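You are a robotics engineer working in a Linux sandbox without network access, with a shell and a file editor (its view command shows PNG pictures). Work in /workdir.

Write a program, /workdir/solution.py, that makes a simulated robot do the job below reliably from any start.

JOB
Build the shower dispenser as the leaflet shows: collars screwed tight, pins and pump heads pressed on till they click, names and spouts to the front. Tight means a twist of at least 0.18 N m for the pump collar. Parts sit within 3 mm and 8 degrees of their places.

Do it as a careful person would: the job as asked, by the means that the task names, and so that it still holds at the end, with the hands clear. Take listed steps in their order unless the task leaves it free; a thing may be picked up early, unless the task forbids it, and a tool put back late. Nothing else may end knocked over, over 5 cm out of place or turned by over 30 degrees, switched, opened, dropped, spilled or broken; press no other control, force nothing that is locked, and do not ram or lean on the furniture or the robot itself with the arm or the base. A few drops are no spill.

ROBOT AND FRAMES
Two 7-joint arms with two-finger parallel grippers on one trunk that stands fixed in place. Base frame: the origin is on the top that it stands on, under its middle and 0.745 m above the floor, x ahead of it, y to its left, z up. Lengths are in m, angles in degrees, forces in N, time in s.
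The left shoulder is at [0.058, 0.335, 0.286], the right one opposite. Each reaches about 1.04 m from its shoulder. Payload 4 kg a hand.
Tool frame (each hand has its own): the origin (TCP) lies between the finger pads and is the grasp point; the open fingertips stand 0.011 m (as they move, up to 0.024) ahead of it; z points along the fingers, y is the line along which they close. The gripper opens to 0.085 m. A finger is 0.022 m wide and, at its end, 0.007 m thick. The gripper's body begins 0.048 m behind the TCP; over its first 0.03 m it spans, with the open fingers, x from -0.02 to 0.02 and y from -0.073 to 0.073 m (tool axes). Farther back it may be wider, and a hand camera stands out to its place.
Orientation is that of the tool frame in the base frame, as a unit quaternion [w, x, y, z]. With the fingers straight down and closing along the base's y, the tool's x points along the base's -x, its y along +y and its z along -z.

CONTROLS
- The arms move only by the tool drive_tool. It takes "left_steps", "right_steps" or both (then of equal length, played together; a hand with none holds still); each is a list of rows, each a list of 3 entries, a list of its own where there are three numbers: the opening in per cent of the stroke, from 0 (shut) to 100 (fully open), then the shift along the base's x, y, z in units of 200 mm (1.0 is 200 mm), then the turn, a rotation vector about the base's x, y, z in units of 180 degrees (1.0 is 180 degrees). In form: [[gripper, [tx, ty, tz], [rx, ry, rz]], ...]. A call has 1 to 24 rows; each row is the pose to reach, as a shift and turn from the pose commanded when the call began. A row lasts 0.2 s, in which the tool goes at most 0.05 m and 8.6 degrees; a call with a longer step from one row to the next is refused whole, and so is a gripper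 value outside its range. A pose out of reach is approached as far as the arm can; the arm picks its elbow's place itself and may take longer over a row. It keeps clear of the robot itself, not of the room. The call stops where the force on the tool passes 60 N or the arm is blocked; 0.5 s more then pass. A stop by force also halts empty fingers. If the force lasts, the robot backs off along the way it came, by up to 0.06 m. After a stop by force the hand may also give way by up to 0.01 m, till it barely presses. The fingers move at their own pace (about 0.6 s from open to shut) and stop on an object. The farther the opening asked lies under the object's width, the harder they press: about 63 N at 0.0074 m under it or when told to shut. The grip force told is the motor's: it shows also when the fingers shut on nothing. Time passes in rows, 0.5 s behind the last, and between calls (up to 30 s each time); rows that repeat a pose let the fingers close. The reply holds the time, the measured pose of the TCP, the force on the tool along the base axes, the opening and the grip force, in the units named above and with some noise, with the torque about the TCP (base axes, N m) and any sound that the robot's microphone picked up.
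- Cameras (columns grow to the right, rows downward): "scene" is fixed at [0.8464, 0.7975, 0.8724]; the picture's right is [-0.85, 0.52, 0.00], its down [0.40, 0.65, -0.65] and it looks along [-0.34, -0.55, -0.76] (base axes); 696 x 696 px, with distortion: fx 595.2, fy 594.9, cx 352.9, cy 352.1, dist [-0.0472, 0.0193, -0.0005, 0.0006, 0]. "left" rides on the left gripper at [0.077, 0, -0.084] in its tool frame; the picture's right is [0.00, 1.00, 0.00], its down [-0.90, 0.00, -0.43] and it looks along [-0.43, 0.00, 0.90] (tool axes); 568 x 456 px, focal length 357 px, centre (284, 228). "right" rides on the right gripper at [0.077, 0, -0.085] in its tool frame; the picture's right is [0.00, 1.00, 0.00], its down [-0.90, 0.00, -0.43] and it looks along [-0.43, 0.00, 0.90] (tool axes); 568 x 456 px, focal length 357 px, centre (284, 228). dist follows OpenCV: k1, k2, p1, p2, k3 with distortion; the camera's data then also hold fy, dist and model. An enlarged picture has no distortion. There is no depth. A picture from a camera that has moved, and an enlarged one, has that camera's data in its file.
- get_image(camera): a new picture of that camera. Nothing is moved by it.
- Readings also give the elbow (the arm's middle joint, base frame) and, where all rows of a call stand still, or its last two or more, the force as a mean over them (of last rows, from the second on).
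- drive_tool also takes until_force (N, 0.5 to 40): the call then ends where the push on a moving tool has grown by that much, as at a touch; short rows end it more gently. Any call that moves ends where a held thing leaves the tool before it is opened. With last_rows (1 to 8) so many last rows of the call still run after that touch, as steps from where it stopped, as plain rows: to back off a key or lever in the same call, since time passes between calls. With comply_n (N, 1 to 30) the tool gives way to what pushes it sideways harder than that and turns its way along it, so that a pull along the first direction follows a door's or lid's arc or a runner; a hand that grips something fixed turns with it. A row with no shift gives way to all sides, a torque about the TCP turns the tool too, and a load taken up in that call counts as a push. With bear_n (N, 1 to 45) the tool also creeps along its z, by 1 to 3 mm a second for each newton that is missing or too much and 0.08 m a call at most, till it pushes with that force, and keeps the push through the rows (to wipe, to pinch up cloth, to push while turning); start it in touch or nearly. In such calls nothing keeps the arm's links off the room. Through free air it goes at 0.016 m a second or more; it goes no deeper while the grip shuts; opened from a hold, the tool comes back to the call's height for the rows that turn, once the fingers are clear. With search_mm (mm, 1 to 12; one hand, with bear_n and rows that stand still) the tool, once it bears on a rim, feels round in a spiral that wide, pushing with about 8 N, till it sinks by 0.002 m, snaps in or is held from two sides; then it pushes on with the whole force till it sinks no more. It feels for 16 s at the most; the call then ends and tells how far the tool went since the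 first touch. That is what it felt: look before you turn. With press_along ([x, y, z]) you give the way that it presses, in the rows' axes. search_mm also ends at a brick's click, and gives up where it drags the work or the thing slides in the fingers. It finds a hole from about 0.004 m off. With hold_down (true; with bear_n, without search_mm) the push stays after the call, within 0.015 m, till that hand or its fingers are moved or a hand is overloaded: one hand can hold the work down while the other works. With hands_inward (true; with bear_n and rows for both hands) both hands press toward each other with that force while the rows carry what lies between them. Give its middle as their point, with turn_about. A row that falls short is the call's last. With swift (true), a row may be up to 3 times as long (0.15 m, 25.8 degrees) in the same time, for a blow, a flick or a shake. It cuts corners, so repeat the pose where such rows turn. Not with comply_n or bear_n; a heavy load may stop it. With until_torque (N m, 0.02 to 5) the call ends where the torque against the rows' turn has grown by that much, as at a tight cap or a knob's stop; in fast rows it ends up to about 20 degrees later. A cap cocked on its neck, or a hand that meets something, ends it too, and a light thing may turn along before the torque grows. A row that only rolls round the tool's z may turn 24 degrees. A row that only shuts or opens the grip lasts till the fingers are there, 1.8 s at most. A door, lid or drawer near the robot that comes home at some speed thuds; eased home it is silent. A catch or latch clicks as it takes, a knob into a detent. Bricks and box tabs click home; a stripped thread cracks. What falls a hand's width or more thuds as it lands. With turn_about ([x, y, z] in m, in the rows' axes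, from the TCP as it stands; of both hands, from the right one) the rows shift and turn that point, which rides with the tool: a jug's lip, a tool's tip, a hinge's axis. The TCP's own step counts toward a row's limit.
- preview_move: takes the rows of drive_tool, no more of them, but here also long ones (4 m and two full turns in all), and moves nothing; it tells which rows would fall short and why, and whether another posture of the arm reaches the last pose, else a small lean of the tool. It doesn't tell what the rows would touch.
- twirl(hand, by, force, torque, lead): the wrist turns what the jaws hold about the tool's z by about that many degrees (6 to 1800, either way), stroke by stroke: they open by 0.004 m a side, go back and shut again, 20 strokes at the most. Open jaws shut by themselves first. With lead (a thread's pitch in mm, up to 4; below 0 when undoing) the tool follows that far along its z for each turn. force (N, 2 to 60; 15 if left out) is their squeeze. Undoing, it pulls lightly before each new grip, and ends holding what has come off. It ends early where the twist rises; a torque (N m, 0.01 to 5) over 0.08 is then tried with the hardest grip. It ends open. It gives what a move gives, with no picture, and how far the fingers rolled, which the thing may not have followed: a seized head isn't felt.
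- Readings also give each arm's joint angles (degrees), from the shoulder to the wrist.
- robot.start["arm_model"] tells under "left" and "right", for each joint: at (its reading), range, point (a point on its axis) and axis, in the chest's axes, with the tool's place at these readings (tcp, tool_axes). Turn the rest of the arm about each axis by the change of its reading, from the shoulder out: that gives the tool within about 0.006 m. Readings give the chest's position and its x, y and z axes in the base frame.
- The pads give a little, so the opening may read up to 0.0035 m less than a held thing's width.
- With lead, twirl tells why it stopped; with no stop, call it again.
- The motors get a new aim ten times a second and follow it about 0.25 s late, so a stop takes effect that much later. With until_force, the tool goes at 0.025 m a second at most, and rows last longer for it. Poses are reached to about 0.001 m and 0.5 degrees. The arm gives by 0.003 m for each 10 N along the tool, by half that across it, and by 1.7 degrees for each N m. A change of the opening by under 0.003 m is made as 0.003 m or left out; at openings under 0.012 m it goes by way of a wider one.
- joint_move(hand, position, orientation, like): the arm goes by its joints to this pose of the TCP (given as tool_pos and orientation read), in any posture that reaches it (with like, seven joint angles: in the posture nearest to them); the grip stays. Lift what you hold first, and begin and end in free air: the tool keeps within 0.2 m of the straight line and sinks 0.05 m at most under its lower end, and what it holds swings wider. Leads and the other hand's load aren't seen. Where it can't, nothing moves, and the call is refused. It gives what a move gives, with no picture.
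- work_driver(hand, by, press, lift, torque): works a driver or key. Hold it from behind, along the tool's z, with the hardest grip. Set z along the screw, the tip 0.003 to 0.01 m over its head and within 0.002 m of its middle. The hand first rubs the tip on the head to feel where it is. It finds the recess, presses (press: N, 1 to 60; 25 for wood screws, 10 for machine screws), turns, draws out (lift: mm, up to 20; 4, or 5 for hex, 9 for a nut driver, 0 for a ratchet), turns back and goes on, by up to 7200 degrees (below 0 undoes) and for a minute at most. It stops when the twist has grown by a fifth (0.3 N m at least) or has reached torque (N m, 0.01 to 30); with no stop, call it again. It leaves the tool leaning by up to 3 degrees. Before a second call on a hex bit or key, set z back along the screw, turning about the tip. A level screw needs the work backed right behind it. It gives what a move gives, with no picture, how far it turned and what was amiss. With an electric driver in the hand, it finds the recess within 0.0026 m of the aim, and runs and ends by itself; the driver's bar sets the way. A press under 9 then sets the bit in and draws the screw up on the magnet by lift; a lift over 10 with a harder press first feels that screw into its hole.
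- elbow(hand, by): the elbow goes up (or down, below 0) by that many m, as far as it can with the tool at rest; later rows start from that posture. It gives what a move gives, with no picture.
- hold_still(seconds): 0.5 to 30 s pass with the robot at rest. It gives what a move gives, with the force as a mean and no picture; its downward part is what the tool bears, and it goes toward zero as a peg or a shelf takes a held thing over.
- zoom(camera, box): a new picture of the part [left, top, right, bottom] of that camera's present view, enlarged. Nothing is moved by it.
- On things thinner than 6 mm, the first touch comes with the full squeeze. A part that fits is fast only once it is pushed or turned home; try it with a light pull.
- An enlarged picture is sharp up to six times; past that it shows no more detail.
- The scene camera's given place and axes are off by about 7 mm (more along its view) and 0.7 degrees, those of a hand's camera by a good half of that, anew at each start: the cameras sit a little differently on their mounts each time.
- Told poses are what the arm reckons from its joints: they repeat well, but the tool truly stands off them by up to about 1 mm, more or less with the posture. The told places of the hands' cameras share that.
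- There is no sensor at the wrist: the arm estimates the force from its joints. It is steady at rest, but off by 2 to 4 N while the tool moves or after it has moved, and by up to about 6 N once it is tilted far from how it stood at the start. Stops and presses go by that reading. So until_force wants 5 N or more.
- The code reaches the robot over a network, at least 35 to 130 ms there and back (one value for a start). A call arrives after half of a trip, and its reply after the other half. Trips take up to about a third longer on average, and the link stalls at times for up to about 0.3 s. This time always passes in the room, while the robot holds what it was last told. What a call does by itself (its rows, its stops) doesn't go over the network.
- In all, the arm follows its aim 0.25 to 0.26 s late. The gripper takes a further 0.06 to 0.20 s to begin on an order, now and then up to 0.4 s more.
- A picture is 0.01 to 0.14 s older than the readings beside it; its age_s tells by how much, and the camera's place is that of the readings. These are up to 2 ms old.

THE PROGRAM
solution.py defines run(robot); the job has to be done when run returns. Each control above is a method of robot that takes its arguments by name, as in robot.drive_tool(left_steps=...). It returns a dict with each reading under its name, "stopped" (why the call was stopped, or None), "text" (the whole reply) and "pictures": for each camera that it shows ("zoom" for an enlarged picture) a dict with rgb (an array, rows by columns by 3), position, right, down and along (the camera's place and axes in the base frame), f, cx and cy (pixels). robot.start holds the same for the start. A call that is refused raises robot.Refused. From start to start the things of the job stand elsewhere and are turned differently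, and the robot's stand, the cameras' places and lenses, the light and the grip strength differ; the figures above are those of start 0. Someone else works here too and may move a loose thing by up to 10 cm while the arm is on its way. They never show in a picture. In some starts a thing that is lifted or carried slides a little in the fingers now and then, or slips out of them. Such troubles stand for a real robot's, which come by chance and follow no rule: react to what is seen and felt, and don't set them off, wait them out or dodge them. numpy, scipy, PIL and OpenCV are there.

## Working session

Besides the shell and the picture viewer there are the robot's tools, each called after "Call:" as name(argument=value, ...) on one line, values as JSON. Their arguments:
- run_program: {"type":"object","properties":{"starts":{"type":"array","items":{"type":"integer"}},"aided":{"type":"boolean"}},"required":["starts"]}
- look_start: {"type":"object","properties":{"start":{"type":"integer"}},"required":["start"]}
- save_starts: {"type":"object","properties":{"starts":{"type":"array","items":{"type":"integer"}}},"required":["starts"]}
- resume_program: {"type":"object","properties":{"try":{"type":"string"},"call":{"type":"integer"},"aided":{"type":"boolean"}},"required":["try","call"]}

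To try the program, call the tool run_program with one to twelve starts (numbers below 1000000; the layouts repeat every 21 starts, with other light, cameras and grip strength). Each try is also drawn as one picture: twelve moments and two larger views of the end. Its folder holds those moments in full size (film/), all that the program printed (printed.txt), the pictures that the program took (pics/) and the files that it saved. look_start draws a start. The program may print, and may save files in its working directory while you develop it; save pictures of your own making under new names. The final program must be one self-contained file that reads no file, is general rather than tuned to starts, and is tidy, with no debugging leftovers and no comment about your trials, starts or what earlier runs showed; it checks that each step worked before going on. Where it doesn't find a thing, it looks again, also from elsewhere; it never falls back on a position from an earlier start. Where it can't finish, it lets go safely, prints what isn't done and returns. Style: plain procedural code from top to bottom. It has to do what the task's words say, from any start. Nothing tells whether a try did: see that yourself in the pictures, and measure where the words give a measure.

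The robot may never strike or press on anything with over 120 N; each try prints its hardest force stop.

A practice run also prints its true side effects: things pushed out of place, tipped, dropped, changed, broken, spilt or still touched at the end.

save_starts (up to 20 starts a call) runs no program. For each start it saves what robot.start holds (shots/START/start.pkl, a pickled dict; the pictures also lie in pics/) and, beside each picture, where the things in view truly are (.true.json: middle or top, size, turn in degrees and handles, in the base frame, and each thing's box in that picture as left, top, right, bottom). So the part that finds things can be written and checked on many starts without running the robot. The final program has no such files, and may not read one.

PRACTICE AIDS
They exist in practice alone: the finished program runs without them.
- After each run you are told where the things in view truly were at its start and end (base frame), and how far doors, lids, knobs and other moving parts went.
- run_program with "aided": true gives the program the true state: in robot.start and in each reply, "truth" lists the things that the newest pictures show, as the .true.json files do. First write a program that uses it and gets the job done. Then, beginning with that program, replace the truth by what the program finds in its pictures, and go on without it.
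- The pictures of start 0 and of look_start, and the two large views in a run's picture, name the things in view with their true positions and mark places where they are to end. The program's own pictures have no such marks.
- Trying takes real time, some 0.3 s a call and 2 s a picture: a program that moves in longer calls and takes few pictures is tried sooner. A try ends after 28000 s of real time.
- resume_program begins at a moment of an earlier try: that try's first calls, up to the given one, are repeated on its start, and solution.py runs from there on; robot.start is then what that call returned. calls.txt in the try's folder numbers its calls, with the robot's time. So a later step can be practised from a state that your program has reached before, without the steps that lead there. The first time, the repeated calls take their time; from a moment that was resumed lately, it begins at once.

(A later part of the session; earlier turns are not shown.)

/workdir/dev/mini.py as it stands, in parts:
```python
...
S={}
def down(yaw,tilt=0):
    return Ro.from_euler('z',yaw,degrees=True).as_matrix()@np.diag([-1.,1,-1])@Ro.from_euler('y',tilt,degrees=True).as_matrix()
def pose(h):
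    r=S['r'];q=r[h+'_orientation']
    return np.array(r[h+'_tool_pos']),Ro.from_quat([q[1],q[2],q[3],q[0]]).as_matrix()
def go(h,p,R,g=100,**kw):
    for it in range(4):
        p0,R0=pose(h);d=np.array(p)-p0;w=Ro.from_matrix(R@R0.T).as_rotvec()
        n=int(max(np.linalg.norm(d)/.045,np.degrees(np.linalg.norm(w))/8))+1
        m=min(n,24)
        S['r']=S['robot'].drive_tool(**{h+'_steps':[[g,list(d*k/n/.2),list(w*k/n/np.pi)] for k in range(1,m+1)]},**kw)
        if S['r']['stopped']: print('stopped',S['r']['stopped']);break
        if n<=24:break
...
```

Call:
run_program(starts=[0])

```text
start 0: the program ran to its end; ended at 84 s after 89 calls; force stops 0; side effects: none; picture: runs/006_start0/film.png
truly, at the start (base frame, m): refill bottle middle [0.4, 0.018, 0.064], turned 21.0 degrees; name plate middle [0.605, -0.079, 0.027], turned 90.0 degrees; dosing pump middle [0.4, 0.435, 0.078], turned 90.0 degrees; refill bottle middle [0.427, -0.202, 0.022], turned -21.0 degrees; name plate middle [0.605, 0.085, 0.027], turned 90.0 degrees; dosing pump middle [0.4, 0.517, 0.078], turned 90.0 degrees; refill bottle middle [0.4, 0.085, 0.064], turned 90.0 degrees; name plate middle [0.605, 0.003, 0.027], turned 90.0 degrees; dosing pump middle [0.4, 0.599, 0.078], turned 90.0 degrees; locking bar middle [0.59, 0.26, 0.025], turned 90.0 degrees; drip trough middle [0.468, 0.0, 0.02], turned 90.0 degrees; drip grid middle [0.572, -0.016, 0.023], turned -90.0 degrees; pump collar middle [0.482, 0.44, 0.022], turned -175.0 degrees; pump head middle [0.544, 0.435, 0.021], turned 90.0 degrees; pump collar middle [0.465, 0.517, 0.022], turned 90.0 degrees; pump head middle [0.544, 0.517, 0.021], turned 90.0 degrees
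truly, at the end (base frame, m): refill bottle middle [0.4, 0.018, 0.064], turned 21.0 degrees; name plate middle [0.605, -0.079, 0.027], turned 90.0 degrees; dosing pump middle [0.4, 0.435, 0.078], turned 90.0 degrees; refill bottle middle [0.427, -0.202, 0.022], turned -21.0 degrees; name plate middle [0.605, 0.085, 0.027], turned 90.0 degrees; dosing pump middle [0.4, 0.517, 0.078], turned 90.0 degrees; refill bottle middle [0.4, 0.085, 0.064], turned 90.0 degrees; name plate middle [0.605, 0.003, 0.027], turned 90.0 degrees; dosing pump middle [0.4, 0.599, 0.078], turned 90.0 degrees; locking bar middle [0.59, 0.26, 0.025], turned 90.0 degrees; drip trough middle [0.468, 0.0, 0.02], turned 90.0 degrees; drip grid middle [0.572, -0.016, 0.023], turned -90.0 degrees; pump collar middle [0.482, 0.44, 0.022], turned -175.0 degrees; pump head middle [0.544, 0.435, 0.021], turned 90.0 degrees; pump collar middle [0.465, 0.517, 0.022], turned 90.0 degrees; pump head middle [0.544, 0.517, 0.021], turned 90.0 degrees
 -23.1] 
41.9 [0.  0.2 0.1] [ 0.02 -0.23 -0.24] [-1.0, -1.5, 1.3] [-8.1, 39.0, -20.1, 77.0, 13.7, 66.1, -23.1] 
43.0 [0.  0.2 0.1] [ 0.02 -0.23 -0.24] [-1.0, -1.4, 1.3] [-8.1, 39.0, -20.1, 77.0, 13.7, 66.1, -23.1] 

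45.2 [0.  0.2 0.1] [ 0.02 -0.23 -0.24] [-1.0, -1.5, 1.3] [-8.1, 39.0, -20.1, 77.0, 13.7, 66.1, -23.1] 
46.3 [0.  0.2 0.1] [ 0.02 -0.23 -0.24] [-1.0, -1.5, 1.3] [-8.1, 39.0, -20.1, 77.0, 13.7, 66.1, -23.1] 

48.4 [0.  0.2 0.1] [ 0.02 -0.23 -0.24] [-1.0, -1.5, 1.2] [-8.1, 39.0, -20.1, 77.0, 13.7, 66.1, -23.1] 
49.6 [0.  0.2 0.1] [ 0.02 -0.23 -0.24] [-1.0, -1.5, 1.2] [-8.1, 39.0, -20.1, 77.0, 13.7, 66.1, -23.1] 

51.7 [0.  0.2 0.1] [ 0.02 -0.23 -0.24] [-1.1, -1.5, 1.3] [-8.1, 39.0, -20.1, 77.0, 13.7, 66.1, -23.1] 
52.8 [0.  0.2 0.1] [ 0.02 -0.23 -0.24] [-1.0, -1.4, 1.3] [-8.1, 39.0, -20.1, 77.0, 13.7, 66.1, -23.1] 

55.1 [0.7 1.2 0. ] [ 0.02 -0.23 -0.24] [-0.6, -0.9, 1.3] [-8.2, 39.1, -20.1, 76.9, 13.7, 66.2, -23.0] 
56.3 [0.8 1.2 0.1] [ 0.02 -0.23 -0.24] [-0.6, -1.0, 1.3] [-8.2, 39.0, -20.1, 76.9, 13.7, 66.2, -23.0] 
57.4 [0.8 1.2 0.1] [ 0.02 -0.23 -0.24] [-0.6, -1.0, 1.3] [-8.2, 39.0, -20.1, 76.9, 13.7, 66.2, -23.0] 
58.5 [0.8 1.2 0.1] [ 0.02 -0.23 -0.24] [-0.6, -1.0, 1.3] [-8.2, 39.0, -20.1, 76.9, 13.7, 66.2, -23.0] 

60.8 [0.8 1.2 0.1] [ 0.02 -0.23 -0.24] [-0.6, -0.9, 1.3] [-8.2, 39.0, -20.1, 76.9, 13.7, 66.2, -23.0] 
61.9 [0.8 1.2 0.1] [ 0.02 -0.23 -0.24] [-0.6, -0.9, 1.3] [-8.2, 39.0, -20.1, 76.9, 13.7, 66.2, -23.0] 
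63.1 [0.8 1.2 0.1] [ 0.02 -0.23 -0.24] [-0.7, -0.9, 1.3] [-8.2, 39.0, -20.1, 76.9, 13.7, 66.2, -23.0] 
64.2 [0.8 1.2 0.1] [ 0.02 -0.23 -0.24] [-0.6, -1.0, 1.2] [-8.2, 39.0, -20.1, 76.9, 13.7, 66.2, -23.0] 

8.02839183807373
2.277259349822998
4.90496563911438
time_s: 83.6
left_tool_pos: [0.5998, 0.5015, 0.2804]
left_orientation: [0.001, 0.996, 0.088, 0.0]
left_ft_force: [-0.6, -1.3, -0.8]
left_moment: [0.26, -0.1, 0.09]
left_gripper_width: 0.0851
left_gripper_force: 0.1
left_joint angles: [-26.9, 38.7, -19.8, 58.1, 12.1, 85.0, 0.1]
left_elbow: [0.29, 0.453, 0.6161]
right_tool_pos: [0.4998, -0.336, 0.2446]
right_orientation: [0.002, 0.0, 1.0, 0.0]
right_ft_force: [-0.2, -0.1, 0.0]
right_moment: [0.04, -0.04, 0.0]
right_gripper_width: 0.0851
right_gripper_force: 0.1
right_joint angles: [-38.4, 33.1, -60.2, 91.1, 29.7, 73.1, 153.4]
right_elbow: [0.2309, -0.476, 0.6409]
left joints allow a turn about the tool's z of: [200.0, -200.0]
chest position: [0.0003, 0.0, 0.2857]
chest axes: [[1.0, 0.0, 0.0], [0.0, 1.0, 0.0], [0.0, 0.0, 1.0]]
```

```bash
cd /workdir; head -n -18 runs/006_start0/printed.txt
```

```text
3.0 [-0.1 -0.3 -0.4] [ 0.08  0.24 -0.08] [-0.3, -2.2, 0.1] [-16.3, 21.0, -1.6, 81.8, 0.7, 77.4, -75.2] [ 77.42   0.83 -84.6 ]
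4.2 [-0.3 -0.1 -0.2] [-0.    0.16  0.16] [0.0, -2.0, 0.6] [-16.4, 20.9, -1.5, 81.9, 0.7, 77.4, -75.3] [ 77.1    0.98 -84.6 ]
5.5 [-0.3 -0.1 -0.3] [-0.    0.16  0.16] [0.0, -2.1, 0.6] [-16.4, 21.0, -1.5, 81.8, 0.7, 77.4, -75.3] [ 77.1    0.98 -84.6 ]
6.7 [-0.3 -0.1 -0.3] [-0.    0.16  0.16] [-0.1, -2.1, 0.6] [-16.4, 21.0, -1.5, 81.8, 0.7, 77.4, -75.3] [ 77.1    0.98 -84.7 ]
8.0 [-0.3 -0.1 -0.3] [-0.    0.16  0.16] [0.0, -2.0, 0.6] [-16.4, 21.0, -1.5, 81.8, 0.7, 77.4, -75.3] [ 77.1    0.98 -84.6 ]
9.2 [-0.4 -0.1 -0.3] [-0.    0.16  0.16] [0.0, -2.0, 0.7] [-16.4, 21.0, -1.5, 81.8, 0.7, 77.4, -75.3] [ 77.1    1.08 -84.6 ]
10.5 [-0.4 -0.1 -0.3] [-0.    0.16  0.16] [-0.1, -2.0, 0.6] [-16.4, 21.0, -1.5, 81.9, 0.7, 77.4, -75.3] [ 77.1    1.08 -84.6 ]
11.7 [-0.4 -0.1 -0.3] [-0.    0.16  0.16] [0.0, -2.0, 0.7] [-16.4, 21.0, -1.5, 81.9, 0.7, 77.4, -75.3] [ 77.1    1.08 -84.6 ]

15.9 [ 0.6 -0.5  0.3] [-0.25  0.21 -0.24] [0.2, -1.5, 1.7] [-8.4, 38.3, -20.7, 74.4, 13.1, 69.9, -22.6] [ 77.21  -0.56 -84.04]
17.1 [ 0.2 -0.1  0.3] [-0.35  0.08 -0.24] [-1.1, -1.6, 1.7] [-8.6, 38.1, -20.8, 74.7, 13.0, 69.4, -22.5] [ 77.64  -0.84 -84.7 ]
18.4 [ 0.2 -0.1  0.2] [-0.35  0.08 -0.24] [-1.1, -1.6, 1.6] [-8.6, 38.1, -20.8, 74.7, 13.0, 69.4, -22.5] [ 77.64  -0.84 -84.8 ]
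19.6 [ 0.2 -0.1  0.2] [-0.35  0.08 -0.24] [-1.1, -1.6, 1.6] [-8.6, 38.1, -20.8, 74.7, 13.0, 69.4, -22.5] [ 77.64  -0.84 -84.8 ]
20.9 [ 0.2 -0.1  0.2] [-0.35  0.08 -0.24] [-1.1, -1.5, 1.7] [-8.6, 38.1, -20.8, 74.7, 13.0, 69.4, -22.5] [ 77.64  -0.84 -84.8 ]
22.1 [ 0.2 -0.1  0.2] [-0.35  0.08 -0.24] [-1.1, -1.6, 1.7] [-8.6, 38.1, -20.8, 74.7, 13.0, 69.4, -22.5] [ 77.64  -0.84 -84.8 ]
23.4 [ 0.2 -0.1  0.2] [-0.35  0.08 -0.24] [-1.2, -1.5, 1.7] [-8.6, 38.1, -20.8, 74.7, 13.0, 69.4, -22.5] [ 77.64  -0.84 -84.8 ]
24.6 [ 0.2 -0.1  0.2] [-0.35  0.08 -0.24] [-1.1, -1.6, 1.7] [-8.6, 38.1, -20.8, 74.7, 13.0, 69.4, -22.5] [ 77.64  -0.84 -84.8 ]

26.7 [-0.4  0.4 -0.5] [ 0.02 -0.23 -0.24] [-0.9, -0.2, 1.1] [-8.2, 39.0, -20.1, 77.2, 13.7, 66.0, -23.2] 
27.8 [-0.4  0.2 -0.1] [-0.09 -0.24 -0.24] [-0.8, -0.2, 1.2] [-8.2, 38.9, -20.1, 77.2, 13.7, 66.0, -23.2] 
29.0 [-0.4  0.2 -0.2] [-0.09 -0.24 -0.24] [-0.8, -0.2, 1.0] [-8.2, 38.9, -20.1, 77.2, 13.7, 66.0, -23.2] 
30.1 [-0.4  0.2 -0.2] [-0.09 -0.24 -0.24] [-0.8, -0.1, 1.1] [-8.2, 38.9, -20.1, 77.2, 13.7, 66.0, -23.2] 

32.1 [ 0.2  0.2 -0.1] [0.22 0.13 0.33] [-1.2, -1.2, 1.2] [-7.8, 39.3, -19.8, 76.4, 13.8, 66.9, -23.7] 
33.2 [0.1 0.1 0.2] [0.22 0.13 0.33] [-1.2, -1.3, 1.2] [-7.8, 39.3, -19.9, 76.4, 13.8, 66.9, -23.7] 
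34.4 [0.1 0.2 0.1] [0.22 0.13 0.33] [-1.2, -1.1, 1.2] [-7.8, 39.3, -19.9, 76.4, 13.8, 66.9, -23.7] 

36.3 [0.1 0.1 0.2] [0.22 0.13 0.33] [-1.2, -1.2, 1.2] [-7.8, 39.3, -19.9, 76.4, 13.8, 66.9, -23.7] 
37.4 [0.1 0.1 0.2] [0.22 0.13 0.33] [-1.3, -1.2, 1.2] [-7.8, 39.3, -19.9, 76.4, 13.8, 66.9, -23.7] 
38.5 [0.1 0.1 0.2] [0.22 0.13 0.33] [-1.2, -1.2, 1.2] [-7.8, 39.3, -19.9, 76.4, 13.8, 66.9, -23.7] 

40.7 [-0.1  0.1  0.2] [ 0.02 -0.23 -0.24] [-1.0, -1.4, 1.2] [-8.2, 39.0, -20.1, 77.0, 13.7, 66.1, -23.1] 
41.9 [0.  0.2 0.1] [ 0.02 -0.23 -0.24] [-1.0, -1.5, 1.3] [-8.1, 39.0, -20.1, 77.0, 13.7, 66.1, -23.1] 
43.0 [0.  0.2 0.1] [ 0.02 -0.23 -0.24] [-1.0, -1.4, 1.3] [-8.1, 39.0, -20.1, 77.0, 13.7, 66.1, -23.1] 

45.2 [0.  0.2 0.1] [ 0.02 -0.23 -0.24] [-1.0, -1.5, 1.3] [-8.1, 39.0, -20.1, 77.0, 13.7, 66.1, -23.1] 
46.3 [0.  0.2 0.1] [ 0.02 -0.23 -0.24] [-1.0, -1.5, 1.3] [-8.1, 39.0, -20.1, 77.0, 13.7, 66.1, -23.1] 

48.4 [0.  0.2 0.1] [ 0.02 -0.23 -0.24] [-1.0, -1.5, 1.2] [-8.1, 39.0, -20.1, 77.0, 13.7, 66.1, -23.1] 
49.6 [0.  0.2 0.1] [ 0.02 -0.23 -0.24] [-1.0, -1.5, 1.2] [-8.1, 39.0, -20.1, 77.0, 13.7, 66.1, -23.1] 

51.7 [0.  0.2 0.1] [ 0.02 -0.23 -0.24] [-1.1, -1.5, 1.3] [-8.1, 39.0, -20.1, 77.0, 13.7, 66.1, -23.1] 
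52.8 [0.  0.2 0.1] [ 0.02 -0.23 -0.24] [-1.0, -1.4, 1.3] [-8.1, 39.0, -20.1, 77.0, 13.7, 66.1, -23.1] 

55.1 [0.7 1.2 0. ] [ 0.02 -0.23 -0.24] [-0.6, -0.9, 1.3] [-8.2, 39.1, -20.1, 76.9, 13.7, 66.2, -23.0] 
56.3 [0.8 1.2 0.1] [ 0.02 -0.23 -0.24] [-0.6, -1.0, 1.3] [-8.2, 39.0, -20.1, 76.9, 13.7, 66.2, -23.0] 
57.4 [0.8 1.2 0.1] [ 0.02 -0.23 -0.24] [-0.6, -1.0, 1.3] [-8.2, 39.0, -20.1, 76.9, 13.7, 66.2, -23.0] 
58.5 [0.8 1.2 0.1] [ 0.02 -0.23 -0.24] [-0.6, -1.0, 1.3] [-8.2, 39.0, -20.1, 76.9, 13.7, 66.2, -23.0] 

60.8 [0.8 1.2 0.1] [ 0.02 -0.23 -0.24] [-0.6, -0.9, 1.3] [-8.2, 39.0, -20.1, 76.9, 13.7, 66.2, -23.0] 
61.9 [0.8 1.2 0.1] [ 0.02 -0.23 -0.24] [-0.6, -0.9, 1.3] [-8.2, 39.0, -20.1, 76.9, 13.7, 66.2, -23.0] 
63.1 [0.8 1.2 0.1] [ 0.02 -0.23 -0.24] [-0.7, -0.9, 1.3] [-8.2, 39.0, -20.1, 76.9, 13.7, 66.2, -23.0] 
64.2 [0.8 1.2 0.1] [ 0.02 -0.23 -0.24] [-0.6, -1.0, 1.2] [-8.2, 39.0, -20.1, 76.9, 13.7, 66.2, -23.0] 

8.02839183807373
2.277259349822998
4.90496563911438
time_s: 83.6
left_tool_pos: [0.5998, 0.5015, 0.2804]
```

```bash
cd /workdir; cat dev/mini.py > solution.py; cat >> solution.py <<'E'
def run(robot):
    S['robot']=robot;S['r']=robot.start
    h='left'
    np.set_printoptions(precision=2,suppress=True,linewidth=200)
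    p=np.array([.55,.3,.2]);R=down(-170)
    go(h,p+[0,0,.05],R);go(h,p,R)
    cmd=np.zeros(3);t=[0]
    def step(d,n=1,rep=0,**kw):
        cmd[:]+=d
        S['r']=r=robot.drive_tool(left_steps=[[100,list(np.array(d)/200*min(k,n)/n),[0,0,0]] for k in range(1,n+rep+1)],**kw)
        a,Ra=pose(h);print('%.1f'%(r['time_s']-t[0]),d,n,rep,'err',(a-p)*1e3-cmd,np.degrees(Ro.from_matrix(Ra@R.T).as_rotvec()),r['left_ft_force']);t[0]=r['time_s']
    for k in range(8): step([0,.3,0])
    for k in range(4): step([-.6,0,0])
    for k in range(3): step([0,-1.,0])
    for k in range(2): step([0,0,-10],2);step([0,0,10],2)
    for k in range(2): step([0,0,-10],2,3);step([0,0,10],2,3)
    for k in range(2): step([0,0,-20],2,0,until_force=8);step([0,0,20],2,3)
    for k in range(2): step([0,60,0],2);step([0,0,-10],2);step([0,-60,0],2);step([0,0,10],2)
    for k in range(2): step([60,0,0],2,3);step([0,0,0]);step([-60,0,0],2,3);step([0,0,0])
E
```

```text
(no output)
```

Call:
run_program(starts=[0,2])

```text
start 0: the program ran to its end; ended at 53 s after 45 calls; force stops 0; side effects: none; picture: runs/007_start0/film.png
truly, at the start (base frame, m): refill bottle middle [0.4, 0.018, 0.064], turned 21.0 degrees; name plate middle [0.605, -0.079, 0.027], turned 90.0 degrees; dosing pump middle [0.4, 0.435, 0.078], turned 90.0 degrees; refill bottle middle [0.427, -0.202, 0.022], turned -21.0 degrees; name plate middle [0.605, 0.085, 0.027], turned 90.0 degrees; dosing pump middle [0.4, 0.517, 0.078], turned 90.0 degrees; refill bottle middle [0.4, 0.085, 0.064], turned 90.0 degrees; name plate middle [0.605, 0.003, 0.027], turned 90.0 degrees; dosing pump middle [0.4, 0.599, 0.078], turned 90.0 degrees; locking bar middle [0.59, 0.26, 0.025], turned 90.0 degrees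; drip trough middle [0.468, 0.0, 0.02], turned 90.0 degrees; drip grid middle [0.572, -0.016, 0.023], turned -90.0 degrees; pump collar middle [0.482, 0.44, 0.022], turned -175.0 degrees; pump head middle [0.544, 0.435, 0.021], turned 90.0 degrees; pump collar middle [0.465, 0.517, 0.022], turned 90.0 degrees; pump head middle [0.544, 0.517, 0.021], turned 90.0 degrees
truly, at the end (base frame, m): name plate middle [0.605, -0.079, 0.027], turned 90.0 degrees; dosing pump middle [0.4, 0.435, 0.078], turned 90.0 degrees; refill bottle middle [0.427, -0.202, 0.022], turned -21.0 degrees; name plate middle [0.605, 0.085, 0.027], turned 90.0 degrees; dosing pump middle [0.4, 0.517, 0.078], turned 90.0 degrees; name plate middle [0.605, 0.003, 0.027], turned 90.0 degrees; dosing pump middle [0.4, 0.599, 0.078], turned 90.0 degrees; locking bar middle [0.59, 0.26, 0.025], turned 90.0 degrees; drip trough middle [0.468, 0.0, 0.02], turned 90.0 degrees; drip grid middle [0.572, -0.016, 0.023], turned -90.0 degrees; pump collar middle [0.482, 0.44, 0.022], turned -175.0 degrees; pump head middle [0.544, 0.435, 0.021], turned 90.0 degrees; pump collar middle [0.465, 0.517, 0.022], turned 90.0 degrees; pump head middle [0.544, 0.517, 0.021], turned 90.0 degrees; pump collar middle [0.465, 0.599, 0.022], turned 90.0 degrees; pump head middle [0.544, 0.599, 0.021], turned 90.0 degrees
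[0.  0.  0.1] [-1.1, -0.9, 1.2]
0.8 [-0.6, 0, 0] 1 0 err [-0.2  0.9  0.5] [0.  0.  0.1] [0.4, -1.1, 0.8]
0.8 [-0.6, 0, 0] 1 0 err [0.4 0.9 0.6] [0.  0.  0.1] [0.4, -1.2, 0.7]
0.9 [-0.6, 0, 0] 1 0 err [-0.4  0.5  0.5] [0.  0.  0.1] [1.2, -0.6, 1.1]
0.8 [0, -1.0, 0] 1 0 err [0.2 0.2 0.3] [0.  0.  0.1] [0.5, -0.1, 1.6]
0.8 [0, -1.0, 0] 1 0 err [0.2 1.3 0.1] [0.  0.  0.1] [0.5, -0.1, 1.7]
0.9 [0, -1.0, 0] 1 0 err [0.2 0.5 0.5] [0.  0.  0.1] [-1.0, -0.5, 1.6]
1.0 [0, 0, -10] 2 0 err [ 0.1  0.8 -0.1] [0.  0.  0.1] [-0.4, -1.5, 2.7]
1.0 [0, 0, 10] 2 0 err [0.4 0.6 0.6] [0.  0.  0.1] [0.8, -1.5, 2.2]
1.2 [0, 0, -10] 2 0 err [-0.   0.5  0.4] [0.  0.  0.1] [-0.3, -1.2, 1.2]
1.0 [0, 0, 10] 2 0 err [0.2 0.5 0.8] [0.  0.  0.1] [0.4, -1.4, 0.4]
1.6 [0, 0, -10] 2 3 err [-0.4  0.6  0.4] [0.  0.  0.1] [-0.6, -0.8, 1.1]
1.7 [0, 0, 10] 2 3 err [0.2 0.5 0.4] [0.  0.  0.1] [-0.5, 0.7, 0.8]
1.6 [0, 0, -10] 2 3 err [0.2 0.8 0.2] [0.  0.  0.1] [-0.8, -1.7, 1.6]
1.6 [0, 0, 10] 2 3 err [0.3 0.6 0.3] [0.  0.  0.1] [0.1, -2.5, 0.4]
1.4 [0, 0, -20] 2 0 err [-0.   0.5  0.3] [0.  0.  0.1] [0.2, -2.6, 1.1]
1.6 [0, 0, 20] 2 3 err [-0.2  0.5  0.1] [0.  0.  0.1] [0.1, -1.3, 1.8]
1.4 [0, 0, -20] 2 0 err [-0.4  0.2  0.2] [0.  0.  0.1] [0.8, -0.8, 2.0]
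1.7 [0, 0, 20] 2 3 err [-0.1  0.4  0.7] [0.  0.  0.1] [-0.2, -0.7, 0.2]
1.0 [0, 60, 0] 2 0 err [0.1 1.2 0.4] [-0.23 -0.02  0.1 ] [0.4, -0.6, 0.3]
1.0 [0, 0, -10] 2 0 err [-0.3  0.7 -0.3] [-0.01  0.11  0.1 ] [0.0, -1.9, 1.0]
1.0 [0, -60, 0] 2 0 err [-0.2  0.3  0.5] [ 0.12 -0.1   0.1 ] [-0.6, -1.5, 2.0]
1.1 [0, 0, 10] 2 0 err [-0.   0.5  0.3] [0.  0.  0.1] [-0.9, -2.3, 0.8]
1.0 [0, 60, 0] 2 0 err [0.2 1.  0.5] [-0.23 -0.02  0.1 ] [1.0, -1.5, 1.1]
1.0 [0, 0, -10] 2 0 err [-0.   0.5 -0.4] [-0.01  0.11  0.1 ] [-1.2, -1.6, 1.7]
1.1 [0, -60, 0] 2 0 err [-0.2  0.6  0.6] [ 0.12 -0.1   0.1 ] [0.3, -1.6, 0.9]
1.0 [0, 0, 10] 2 0 err [0.2 0.4 0.7] [0.  0.  0.1] [-0.5, -1.2, 0.8]
1.6 [60, 0, 0] 2 3 err [-0.2  0.2  0.4] [0.  0.  0.1] [-0.3, -0.5, 1.2]
0.8 [0, 0, 0] 1 0 err [-0.3  0.3  0.5] [0.  0.  0.1] [-0.3, -0.4, 1.2]
1.6 [-60, 0, 0] 2 3 err [-0.2  0.6  0. ] [0.  0.  0.1] [0.3, -2.0, 1.2]
0.9 [0, 0, 0] 1 0 err [-0.2  0.7 -0.2] [0.  0.  0.1] [0.3, -2.0, 1.2]
1.6 [60, 0, 0] 2 3 err [0.3 0.7 0. ] [-0.02  0.23  0.1 ] [-0.2, -0.5, 0.9]
0.8 [0, 0, 0] 1 0 err [0.2 0.6 0.2] [-0.02  0.23  0.1 ] [-0.2, -0.5, 0.9]
1.6 [-60, 0, 0] 2 3 err [-0.3  0.7  0.1] [-0.02  0.23  0.1 ] [-1.6, -1.1, 1.9]
0.8 [0, 0, 0] 1 0 err [-0.3  0.7  0. ] [-0.02  0.23  0.1 ] [-1.6, -1.1, 1.9]

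start 2: the program ran to its end; ended at 48 s after 45 calls; force stops 0; side effects: none; picture: runs/007_start2/film.png
truly, at the start (base frame, m): refill bottle middle [0.214, -0.069, 0.064], turned 45.0 degrees; name plate middle [0.301, -0.272, 0.027], turned 45.0 degrees; dosing pump middle [0.52, 0.237, 0.078], turned 45.0 degrees; refill bottle middle [0.107, -0.228, 0.022], turned 156.0 degrees; name plate middle [0.417, -0.156, 0.027], turned 45.0 degrees; dosing pump middle [0.578, 0.295, 0.078], turned 45.0 degrees; refill bottle middle [0.353, 0.118, 0.064], turned 52.0 degrees; name plate middle [0.359, -0.214, 0.027], turned 45.0 degrees; dosing pump middle [0.636, 0.353, 0.078], turned 45.0 degrees; locking bar middle [0.53, -0.021, 0.025], turned 45.0 degrees; drip trough middle [0.26, -0.119, 0.02], turned 45.0 degrees; drip grid middle [0.313, -0.171, 0.023], turned 45.0 degrees; pump collar middle [0.566, 0.191, 0.022], turned 45.0 degrees; pump head middle [0.621, 0.135, 0.021], turned 45.0 degrees; pump collar middle [0.641, 0.242, 0.022], turned 129.0 degrees; pump head middle [0.679, 0.193, 0.021], turned 45.0 degrees
truly, at the end (base frame, m): refill bottle middle [0.214, -0.069, 0.064], turned 45.0 degrees; name plate middle [0.301, -0.272, 0.027], turned 45.0 degrees; dosing pump middle [0.52, 0.237, 0.078], turned 45.0 degrees; refill bottle middle [0.107, -0.228, 0.022], turned 156.0 degrees; name plate middle [0.417, -0.156, 0.027], turned 45.0 degrees; dosing pump middle [0.578, 0.295, 0.078], turned 45.0 degrees; refill bottle middle [0.353, 0.118, 0.064], turned 52.0 degrees; name plate middle [0.359, -0.214, 0.027], turned 45.0 degrees; dosing pump middle [0.636, 0.353, 0.078], turned 45.0 degrees; locking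 bar middle [0.53, -0.021, 0.025], turned 45.0 degrees; drip trough middle [0.26, -0.119, 0.02], turned 45.0 degrees; drip grid middle [0.313, -0.171, 0.023], turned 45.0 degrees; pump collar middle [0.566, 0.191, 0.022], turned 45.0 degrees; pump head middle [0.621, 0.135, 0.021], turned 45.0 degrees; pump collar middle [0.641, 0.242, 0.022], turned 129.0 degrees; pump head middle [0.679, 0.193, 0.021], turned 45.0 degrees

0.8 [0, -1.0, 0] 1 0 err [-59.   -9.3 107.6] [ -0.41   0.1  109.74] [1.1, 0.2, 1.7]
0.8 [0, -1.0, 0] 1 0 err [-59.   -9.8 107.6] [ -0.41   0.1  109.74] [0.7, 0.4, 1.2]
1.0 [0, 0, -10] 2 0 err [-59.1  -9.4 107.3] [ -0.4   -0.04 109.74] [0.3, -0.3, 4.0]
1.0 [0, 0, 10] 2 0 err [-59.6 -10.1 107.4] [ -0.41   0.1  109.74] [0.9, 0.1, 0.7]
0.9 [0, 0, -10] 2 0 err [-59.2  -9.5 107.8] [ -0.4   -0.04 109.74] [0.7, -0.2, 2.8]
1.0 [0, 0, 10] 2 0 err [-58.9  -9.2 107.4] [ -0.41   0.1  109.74] [0.5, 0.8, -0.1]
1.6 [0, 0, -10] 2 3 err [-59.2  -9.6 107.8] [ -0.41   0.1  109.74] [-0.1, 0.3, 3.7]
1.6 [0, 0, 10] 2 3 err [-59.1  -9.5 107.9] [ -0.41   0.1  109.74] [0.1, 0.8, 0.5]
1.5 [0, 0, -10] 2 3 err [-59.6  -9.8 107.5] [ -0.41   0.1  109.74] [-0.3, -0.4, 2.8]
1.6 [0, 0, 10] 2 3 err [-59.3  -9.6 107.6] [ -0.41   0.1  109.74] [0.5, 0.0, 0.6]
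1.4 [0, 0, -20] 2 0 err [-59.4  -9.8 107.3] [ -0.4   -0.04 109.74] [0.1, -0.5, 2.1]
1.6 [0, 0, 20] 2 3 err [-59.1  -9.4 107.7] [ -0.41   0.1  109.74] [1.1, 0.5, 0.3]
1.4 [0, 0, -20] 2 0 err [-59.3  -9.8 107.6] [ -0.41   0.1  109.74] [-0.3, 1.1, 2.2]
1.5 [0, 0, 20] 2 3 err [-59.2  -9.5 107.3] [ -0.41   0.1  109.74] [-0.2, -0.5, 0.5]
0.8 [0, 60, 0] 2 0 err [-60.5 -60.7 106.7] [ -0.41   0.1  109.74] [0.1, -1.4, 1.5]
1.0 [0, 0, -10] 2 0 err [-60.6 -60.1 106.9] [ -0.26  -0.16 109.74] [0.8, -0.1, 2.8]
1.0 [0, -60, 0] 2 0 err [-60.1 -60.6 107.3] [ -0.26  -0.16 109.74] [0.2, 1.4, 1.4]
0.9 [0, 0, 10] 2 0 err [-60.6 -60.5 106.8] [ -0.41   0.1  109.74] [0.0, 0.3, -0.5]
1.0 [0, 60, 0] 2 0 err [-60.3 -59.3 106.9] [ -0.79  -0.2  109.74] [-0.1, -1.2, 1.4]
1.0 [0, 0, -10] 2 0 err [-60.8 -60.4 107. ] [ -0.64  -0.33 109.74] [0.6, -0.8, 2.1]
1.1 [0, -60, 0] 2 0 err [-60.5 -61.1 106.6] [ -0.63  -0.46 109.74] [0.6, 1.0, 0.8]
1.0 [0, 0, 10] 2 0 err [-61.  -60.4 106.8] [ -0.65  -0.33 109.84] [-0.5, -0.5, -0.3]
1.0 [60, 0, 0] 2 3 err [-82.1 -61.1 105.9] [ -0.8   -0.07 110.15] [-0.2, 0.5, 0.6]
0.8 [0, 0, 0] 1 0 err [-82.1 -60.9 105.8] [ -0.79  -0.2  110.25] [-0.2, 0.6, 0.6]
1.5 [-60, 0, 0] 2 3 err [-81.8 -60.8 105.6] [ -0.79  -0.2  110.25] [1.6, -1.1, 1.5]
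1.0 [0, 0, 0] 1 0 err [-81.8 -60.8 105.6] [ -0.79  -0.2  110.25] [1.7, -1.1, 1.4]
1.6 [60, 0, 0] 2 3 err [-81.9 -61.2 106.3] [ -0.79  -0.2  110.25] [-0.9, 0.4, 2.1]
0.8 [0, 0, 0] 1 0 err [-81.9 -61.1 106.4] [ -0.79  -0.2  110.25] [-0.9, 0.3, 2.2]
1.5 [-60, 0, 0] 2 3 err [-82.  -60.9 105.9] [ -0.79  -0.2  110.25] [2.9, -0.8, 1.6]
0.8 [0, 0, 0] 1 0 err [-82.  -60.9 105.9] [ -0.79  -0.2  110.25] [3.0, -0.8, 1.5]
```

```bash
cd /workdir; paste runs/007_start0/printed.txt <(cut -d r -f3- runs/008_start2/printed.txt) | head -50; ls -l --time-style=full-iso runs/00[78]*/printed.txt
```

```text
6.8 [0, 0.3, 0] 1 0 err [-0.2  0.2  0.7] [0.  0.  0.1] [0.3, -0.9, 0.5]	
0.9 [0, 0.3, 0] 1 0 err [0.3 0.7 0.7] [0.  0.  0.1] [0.3, -1.0, 0.4]	
0.8 [0, 0.3, 0] 1 0 err [0.3 0.3 0.6] [0.  0.  0.1] [0.2, -1.2, 0.5]	
0.8 [0, 0.3, 0] 1 0 err [0.3 0.  0.7] [0.  0.  0.1] [0.3, -1.1, 0.5]	
0.8 [0, 0.3, 0] 1 0 err [-0.5  0.2  0.7] [0.  0.  0.1] [0.7, -1.5, 1.0]	
0.8 [0, 0.3, 0] 1 0 err [0.  1.1 0.5] [0.  0.  0.1] [-0.4, -1.8, 1.6]	
0.9 [0, 0.3, 0] 1 0 err [0.  0.7 0.4] [0.  0.  0.1] [-0.4, -1.8, 1.7]	
0.8 [0, 0.3, 0] 1 0 err [0.  0.4 0.4] [0.  0.  0.1] [-0.4, -1.8, 1.7]	
0.8 [-0.6, 0, 0] 1 0 err [-0.3  0.7  0.7] [0.  0.  0.1] [-1.1, -0.9, 1.2]	
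0.8 [-0.6, 0, 0] 1 0 err [-0.2  0.9  0.5] [0.  0.  0.1] [0.4, -1.1, 0.8]	
0.8 [-0.6, 0, 0] 1 0 err [0.4 0.9 0.6] [0.  0.  0.1] [0.4, -1.2, 0.7]	
0.9 [-0.6, 0, 0] 1 0 err [-0.4  0.5  0.5] [0.  0.  0.1] [1.2, -0.6, 1.1]	
0.8 [0, -1.0, 0] 1 0 err [0.2 0.2 0.3] [0.  0.  0.1] [0.5, -0.1, 1.6]	
0.8 [0, -1.0, 0] 1 0 err [0.2 1.3 0.1] [0.  0.  0.1] [0.5, -0.1, 1.7]	
0.9 [0, -1.0, 0] 1 0 err [0.2 0.5 0.5] [0.  0.  0.1] [-1.0, -0.5, 1.6]	
1.0 [0, 0, -10] 2 0 err [ 0.1  0.8 -0.1] [0.  0.  0.1] [-0.4, -1.5, 2.7]	
1.0 [0, 0, 10] 2 0 err [0.4 0.6 0.6] [0.  0.  0.1] [0.8, -1.5, 2.2]	
1.2 [0, 0, -10] 2 0 err [-0.   0.5  0.4] [0.  0.  0.1] [-0.3, -1.2, 1.2]	
1.0 [0, 0, 10] 2 0 err [0.2 0.5 0.8] [0.  0.  0.1] [0.4, -1.4, 0.4]	
1.6 [0, 0, -10] 2 3 err [-0.4  0.6  0.4] [0.  0.  0.1] [-0.6, -0.8, 1.1]	
1.7 [0, 0, 10] 2 3 err [0.2 0.5 0.4] [0.  0.  0.1] [-0.5, 0.7, 0.8]	
1.6 [0, 0, -10] 2 3 err [0.2 0.8 0.2] [0.  0.  0.1] [-0.8, -1.7, 1.6]	
1.6 [0, 0, 10] 2 3 err [0.3 0.6 0.3] [0.  0.  0.1] [0.1, -2.5, 0.4]	
1.4 [0, 0, -20] 2 0 err [-0.   0.5  0.3] [0.  0.  0.1] [0.2, -2.6, 1.1]	
1.6 [0, 0, 20] 2 3 err [-0.2  0.5  0.1] [0.  0.  0.1] [0.1, -1.3, 1.8]	
1.4 [0, 0, -20] 2 0 err [-0.4  0.2  0.2] [0.  0.  0.1] [0.8, -0.8, 2.0]	
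1.7 [0, 0, 20] 2 3 err [-0.1  0.4  0.7] [0.  0.  0.1] [-0.2, -0.7, 0.2]	
1.0 [0, 60, 0] 2 0 err [0.1 1.2 0.4] [-0.23 -0.02  0.1 ] [0.4, -0.6, 0.3]	
1.0 [0, 0, -10] 2 0 err [-0.3  0.7 -0.3] [-0.01  0.11  0.1 ] [0.0, -1.9, 1.0]	
1.0 [0, -60, 0] 2 0 err [-0.2  0.3  0.5] [ 0.12 -0.1   0.1 ] [-0.6, -1.5, 2.0]	
1.1 [0, 0, 10] 2 0 err [-0.   0.5  0.3] [0.  0.  0.1] [-0.9, -2.3, 0.8]	
1.0 [0, 60, 0] 2 0 err [0.2 1.  0.5] [-0.23 -0.02  0.1 ] [1.0, -1.5, 1.1]	
1.0 [0, 0, -10] 2 0 err [-0.   0.5 -0.4] [-0.01  0.11  0.1 ] [-1.2, -1.6, 1.7]	
1.1 [0, -60, 0] 2 0 err [-0.2  0.6  0.6] [ 0.12 -0.1   0.1 ] [0.3, -1.6, 0.9]	
1.0 [0, 0, 10] 2 0 err [0.2 0.4 0.7] [0.  0.  0.1] [-0.5, -1.2, 0.8]	
1.6 [60, 0, 0] 2 3 err [-0.2  0.2  0.4] [0.  0.  0.1] [-0.3, -0.5, 1.2]	
0.8 [0, 0, 0] 1 0 err [-0.3  0.3  0.5] [0.  0.  0.1] [-0.3, -0.4, 1.2]	
1.6 [-60, 0, 0] 2 3 err [-0.2  0.6  0. ] [0.  0.  0.1] [0.3, -2.0, 1.2]	
0.9 [0, 0, 0] 1 0 err [-0.2  0.7 -0.2] [0.  0.  0.1] [0.3, -2.0, 1.2]	
1.6 [60, 0, 0] 2 3 err [0.3 0.7 0. ] [-0.02  0.23  0.1 ] [-0.2, -0.5, 0.9]	
0.8 [0, 0, 0] 1 0 err [0.2 0.6 0.2] [-0.02  0.23  0.1 ] [-0.2, -0.5, 0.9]	
1.6 [-60, 0, 0] 2 3 err [-0.3  0.7  0.1] [-0.02  0.23  0.1 ] [-1.6, -1.1, 1.9]	
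0.8 [0, 0, 0] 1 0 err [-0.3  0.7  0. ] [-0.02  0.23  0.1 ] [-1.6, -1.1, 1.9]	
-rw-r--r-- 1 agent agent 3103 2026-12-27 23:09:52.946597029 +0000 runs/007_start0/printed.txt
-rw-r--r-- 1 agent agent 3601 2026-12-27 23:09:50.044766032 +0000 runs/007_start2/printed.txtcut: runs/008_start2/printed.txt: No such file or directory
```

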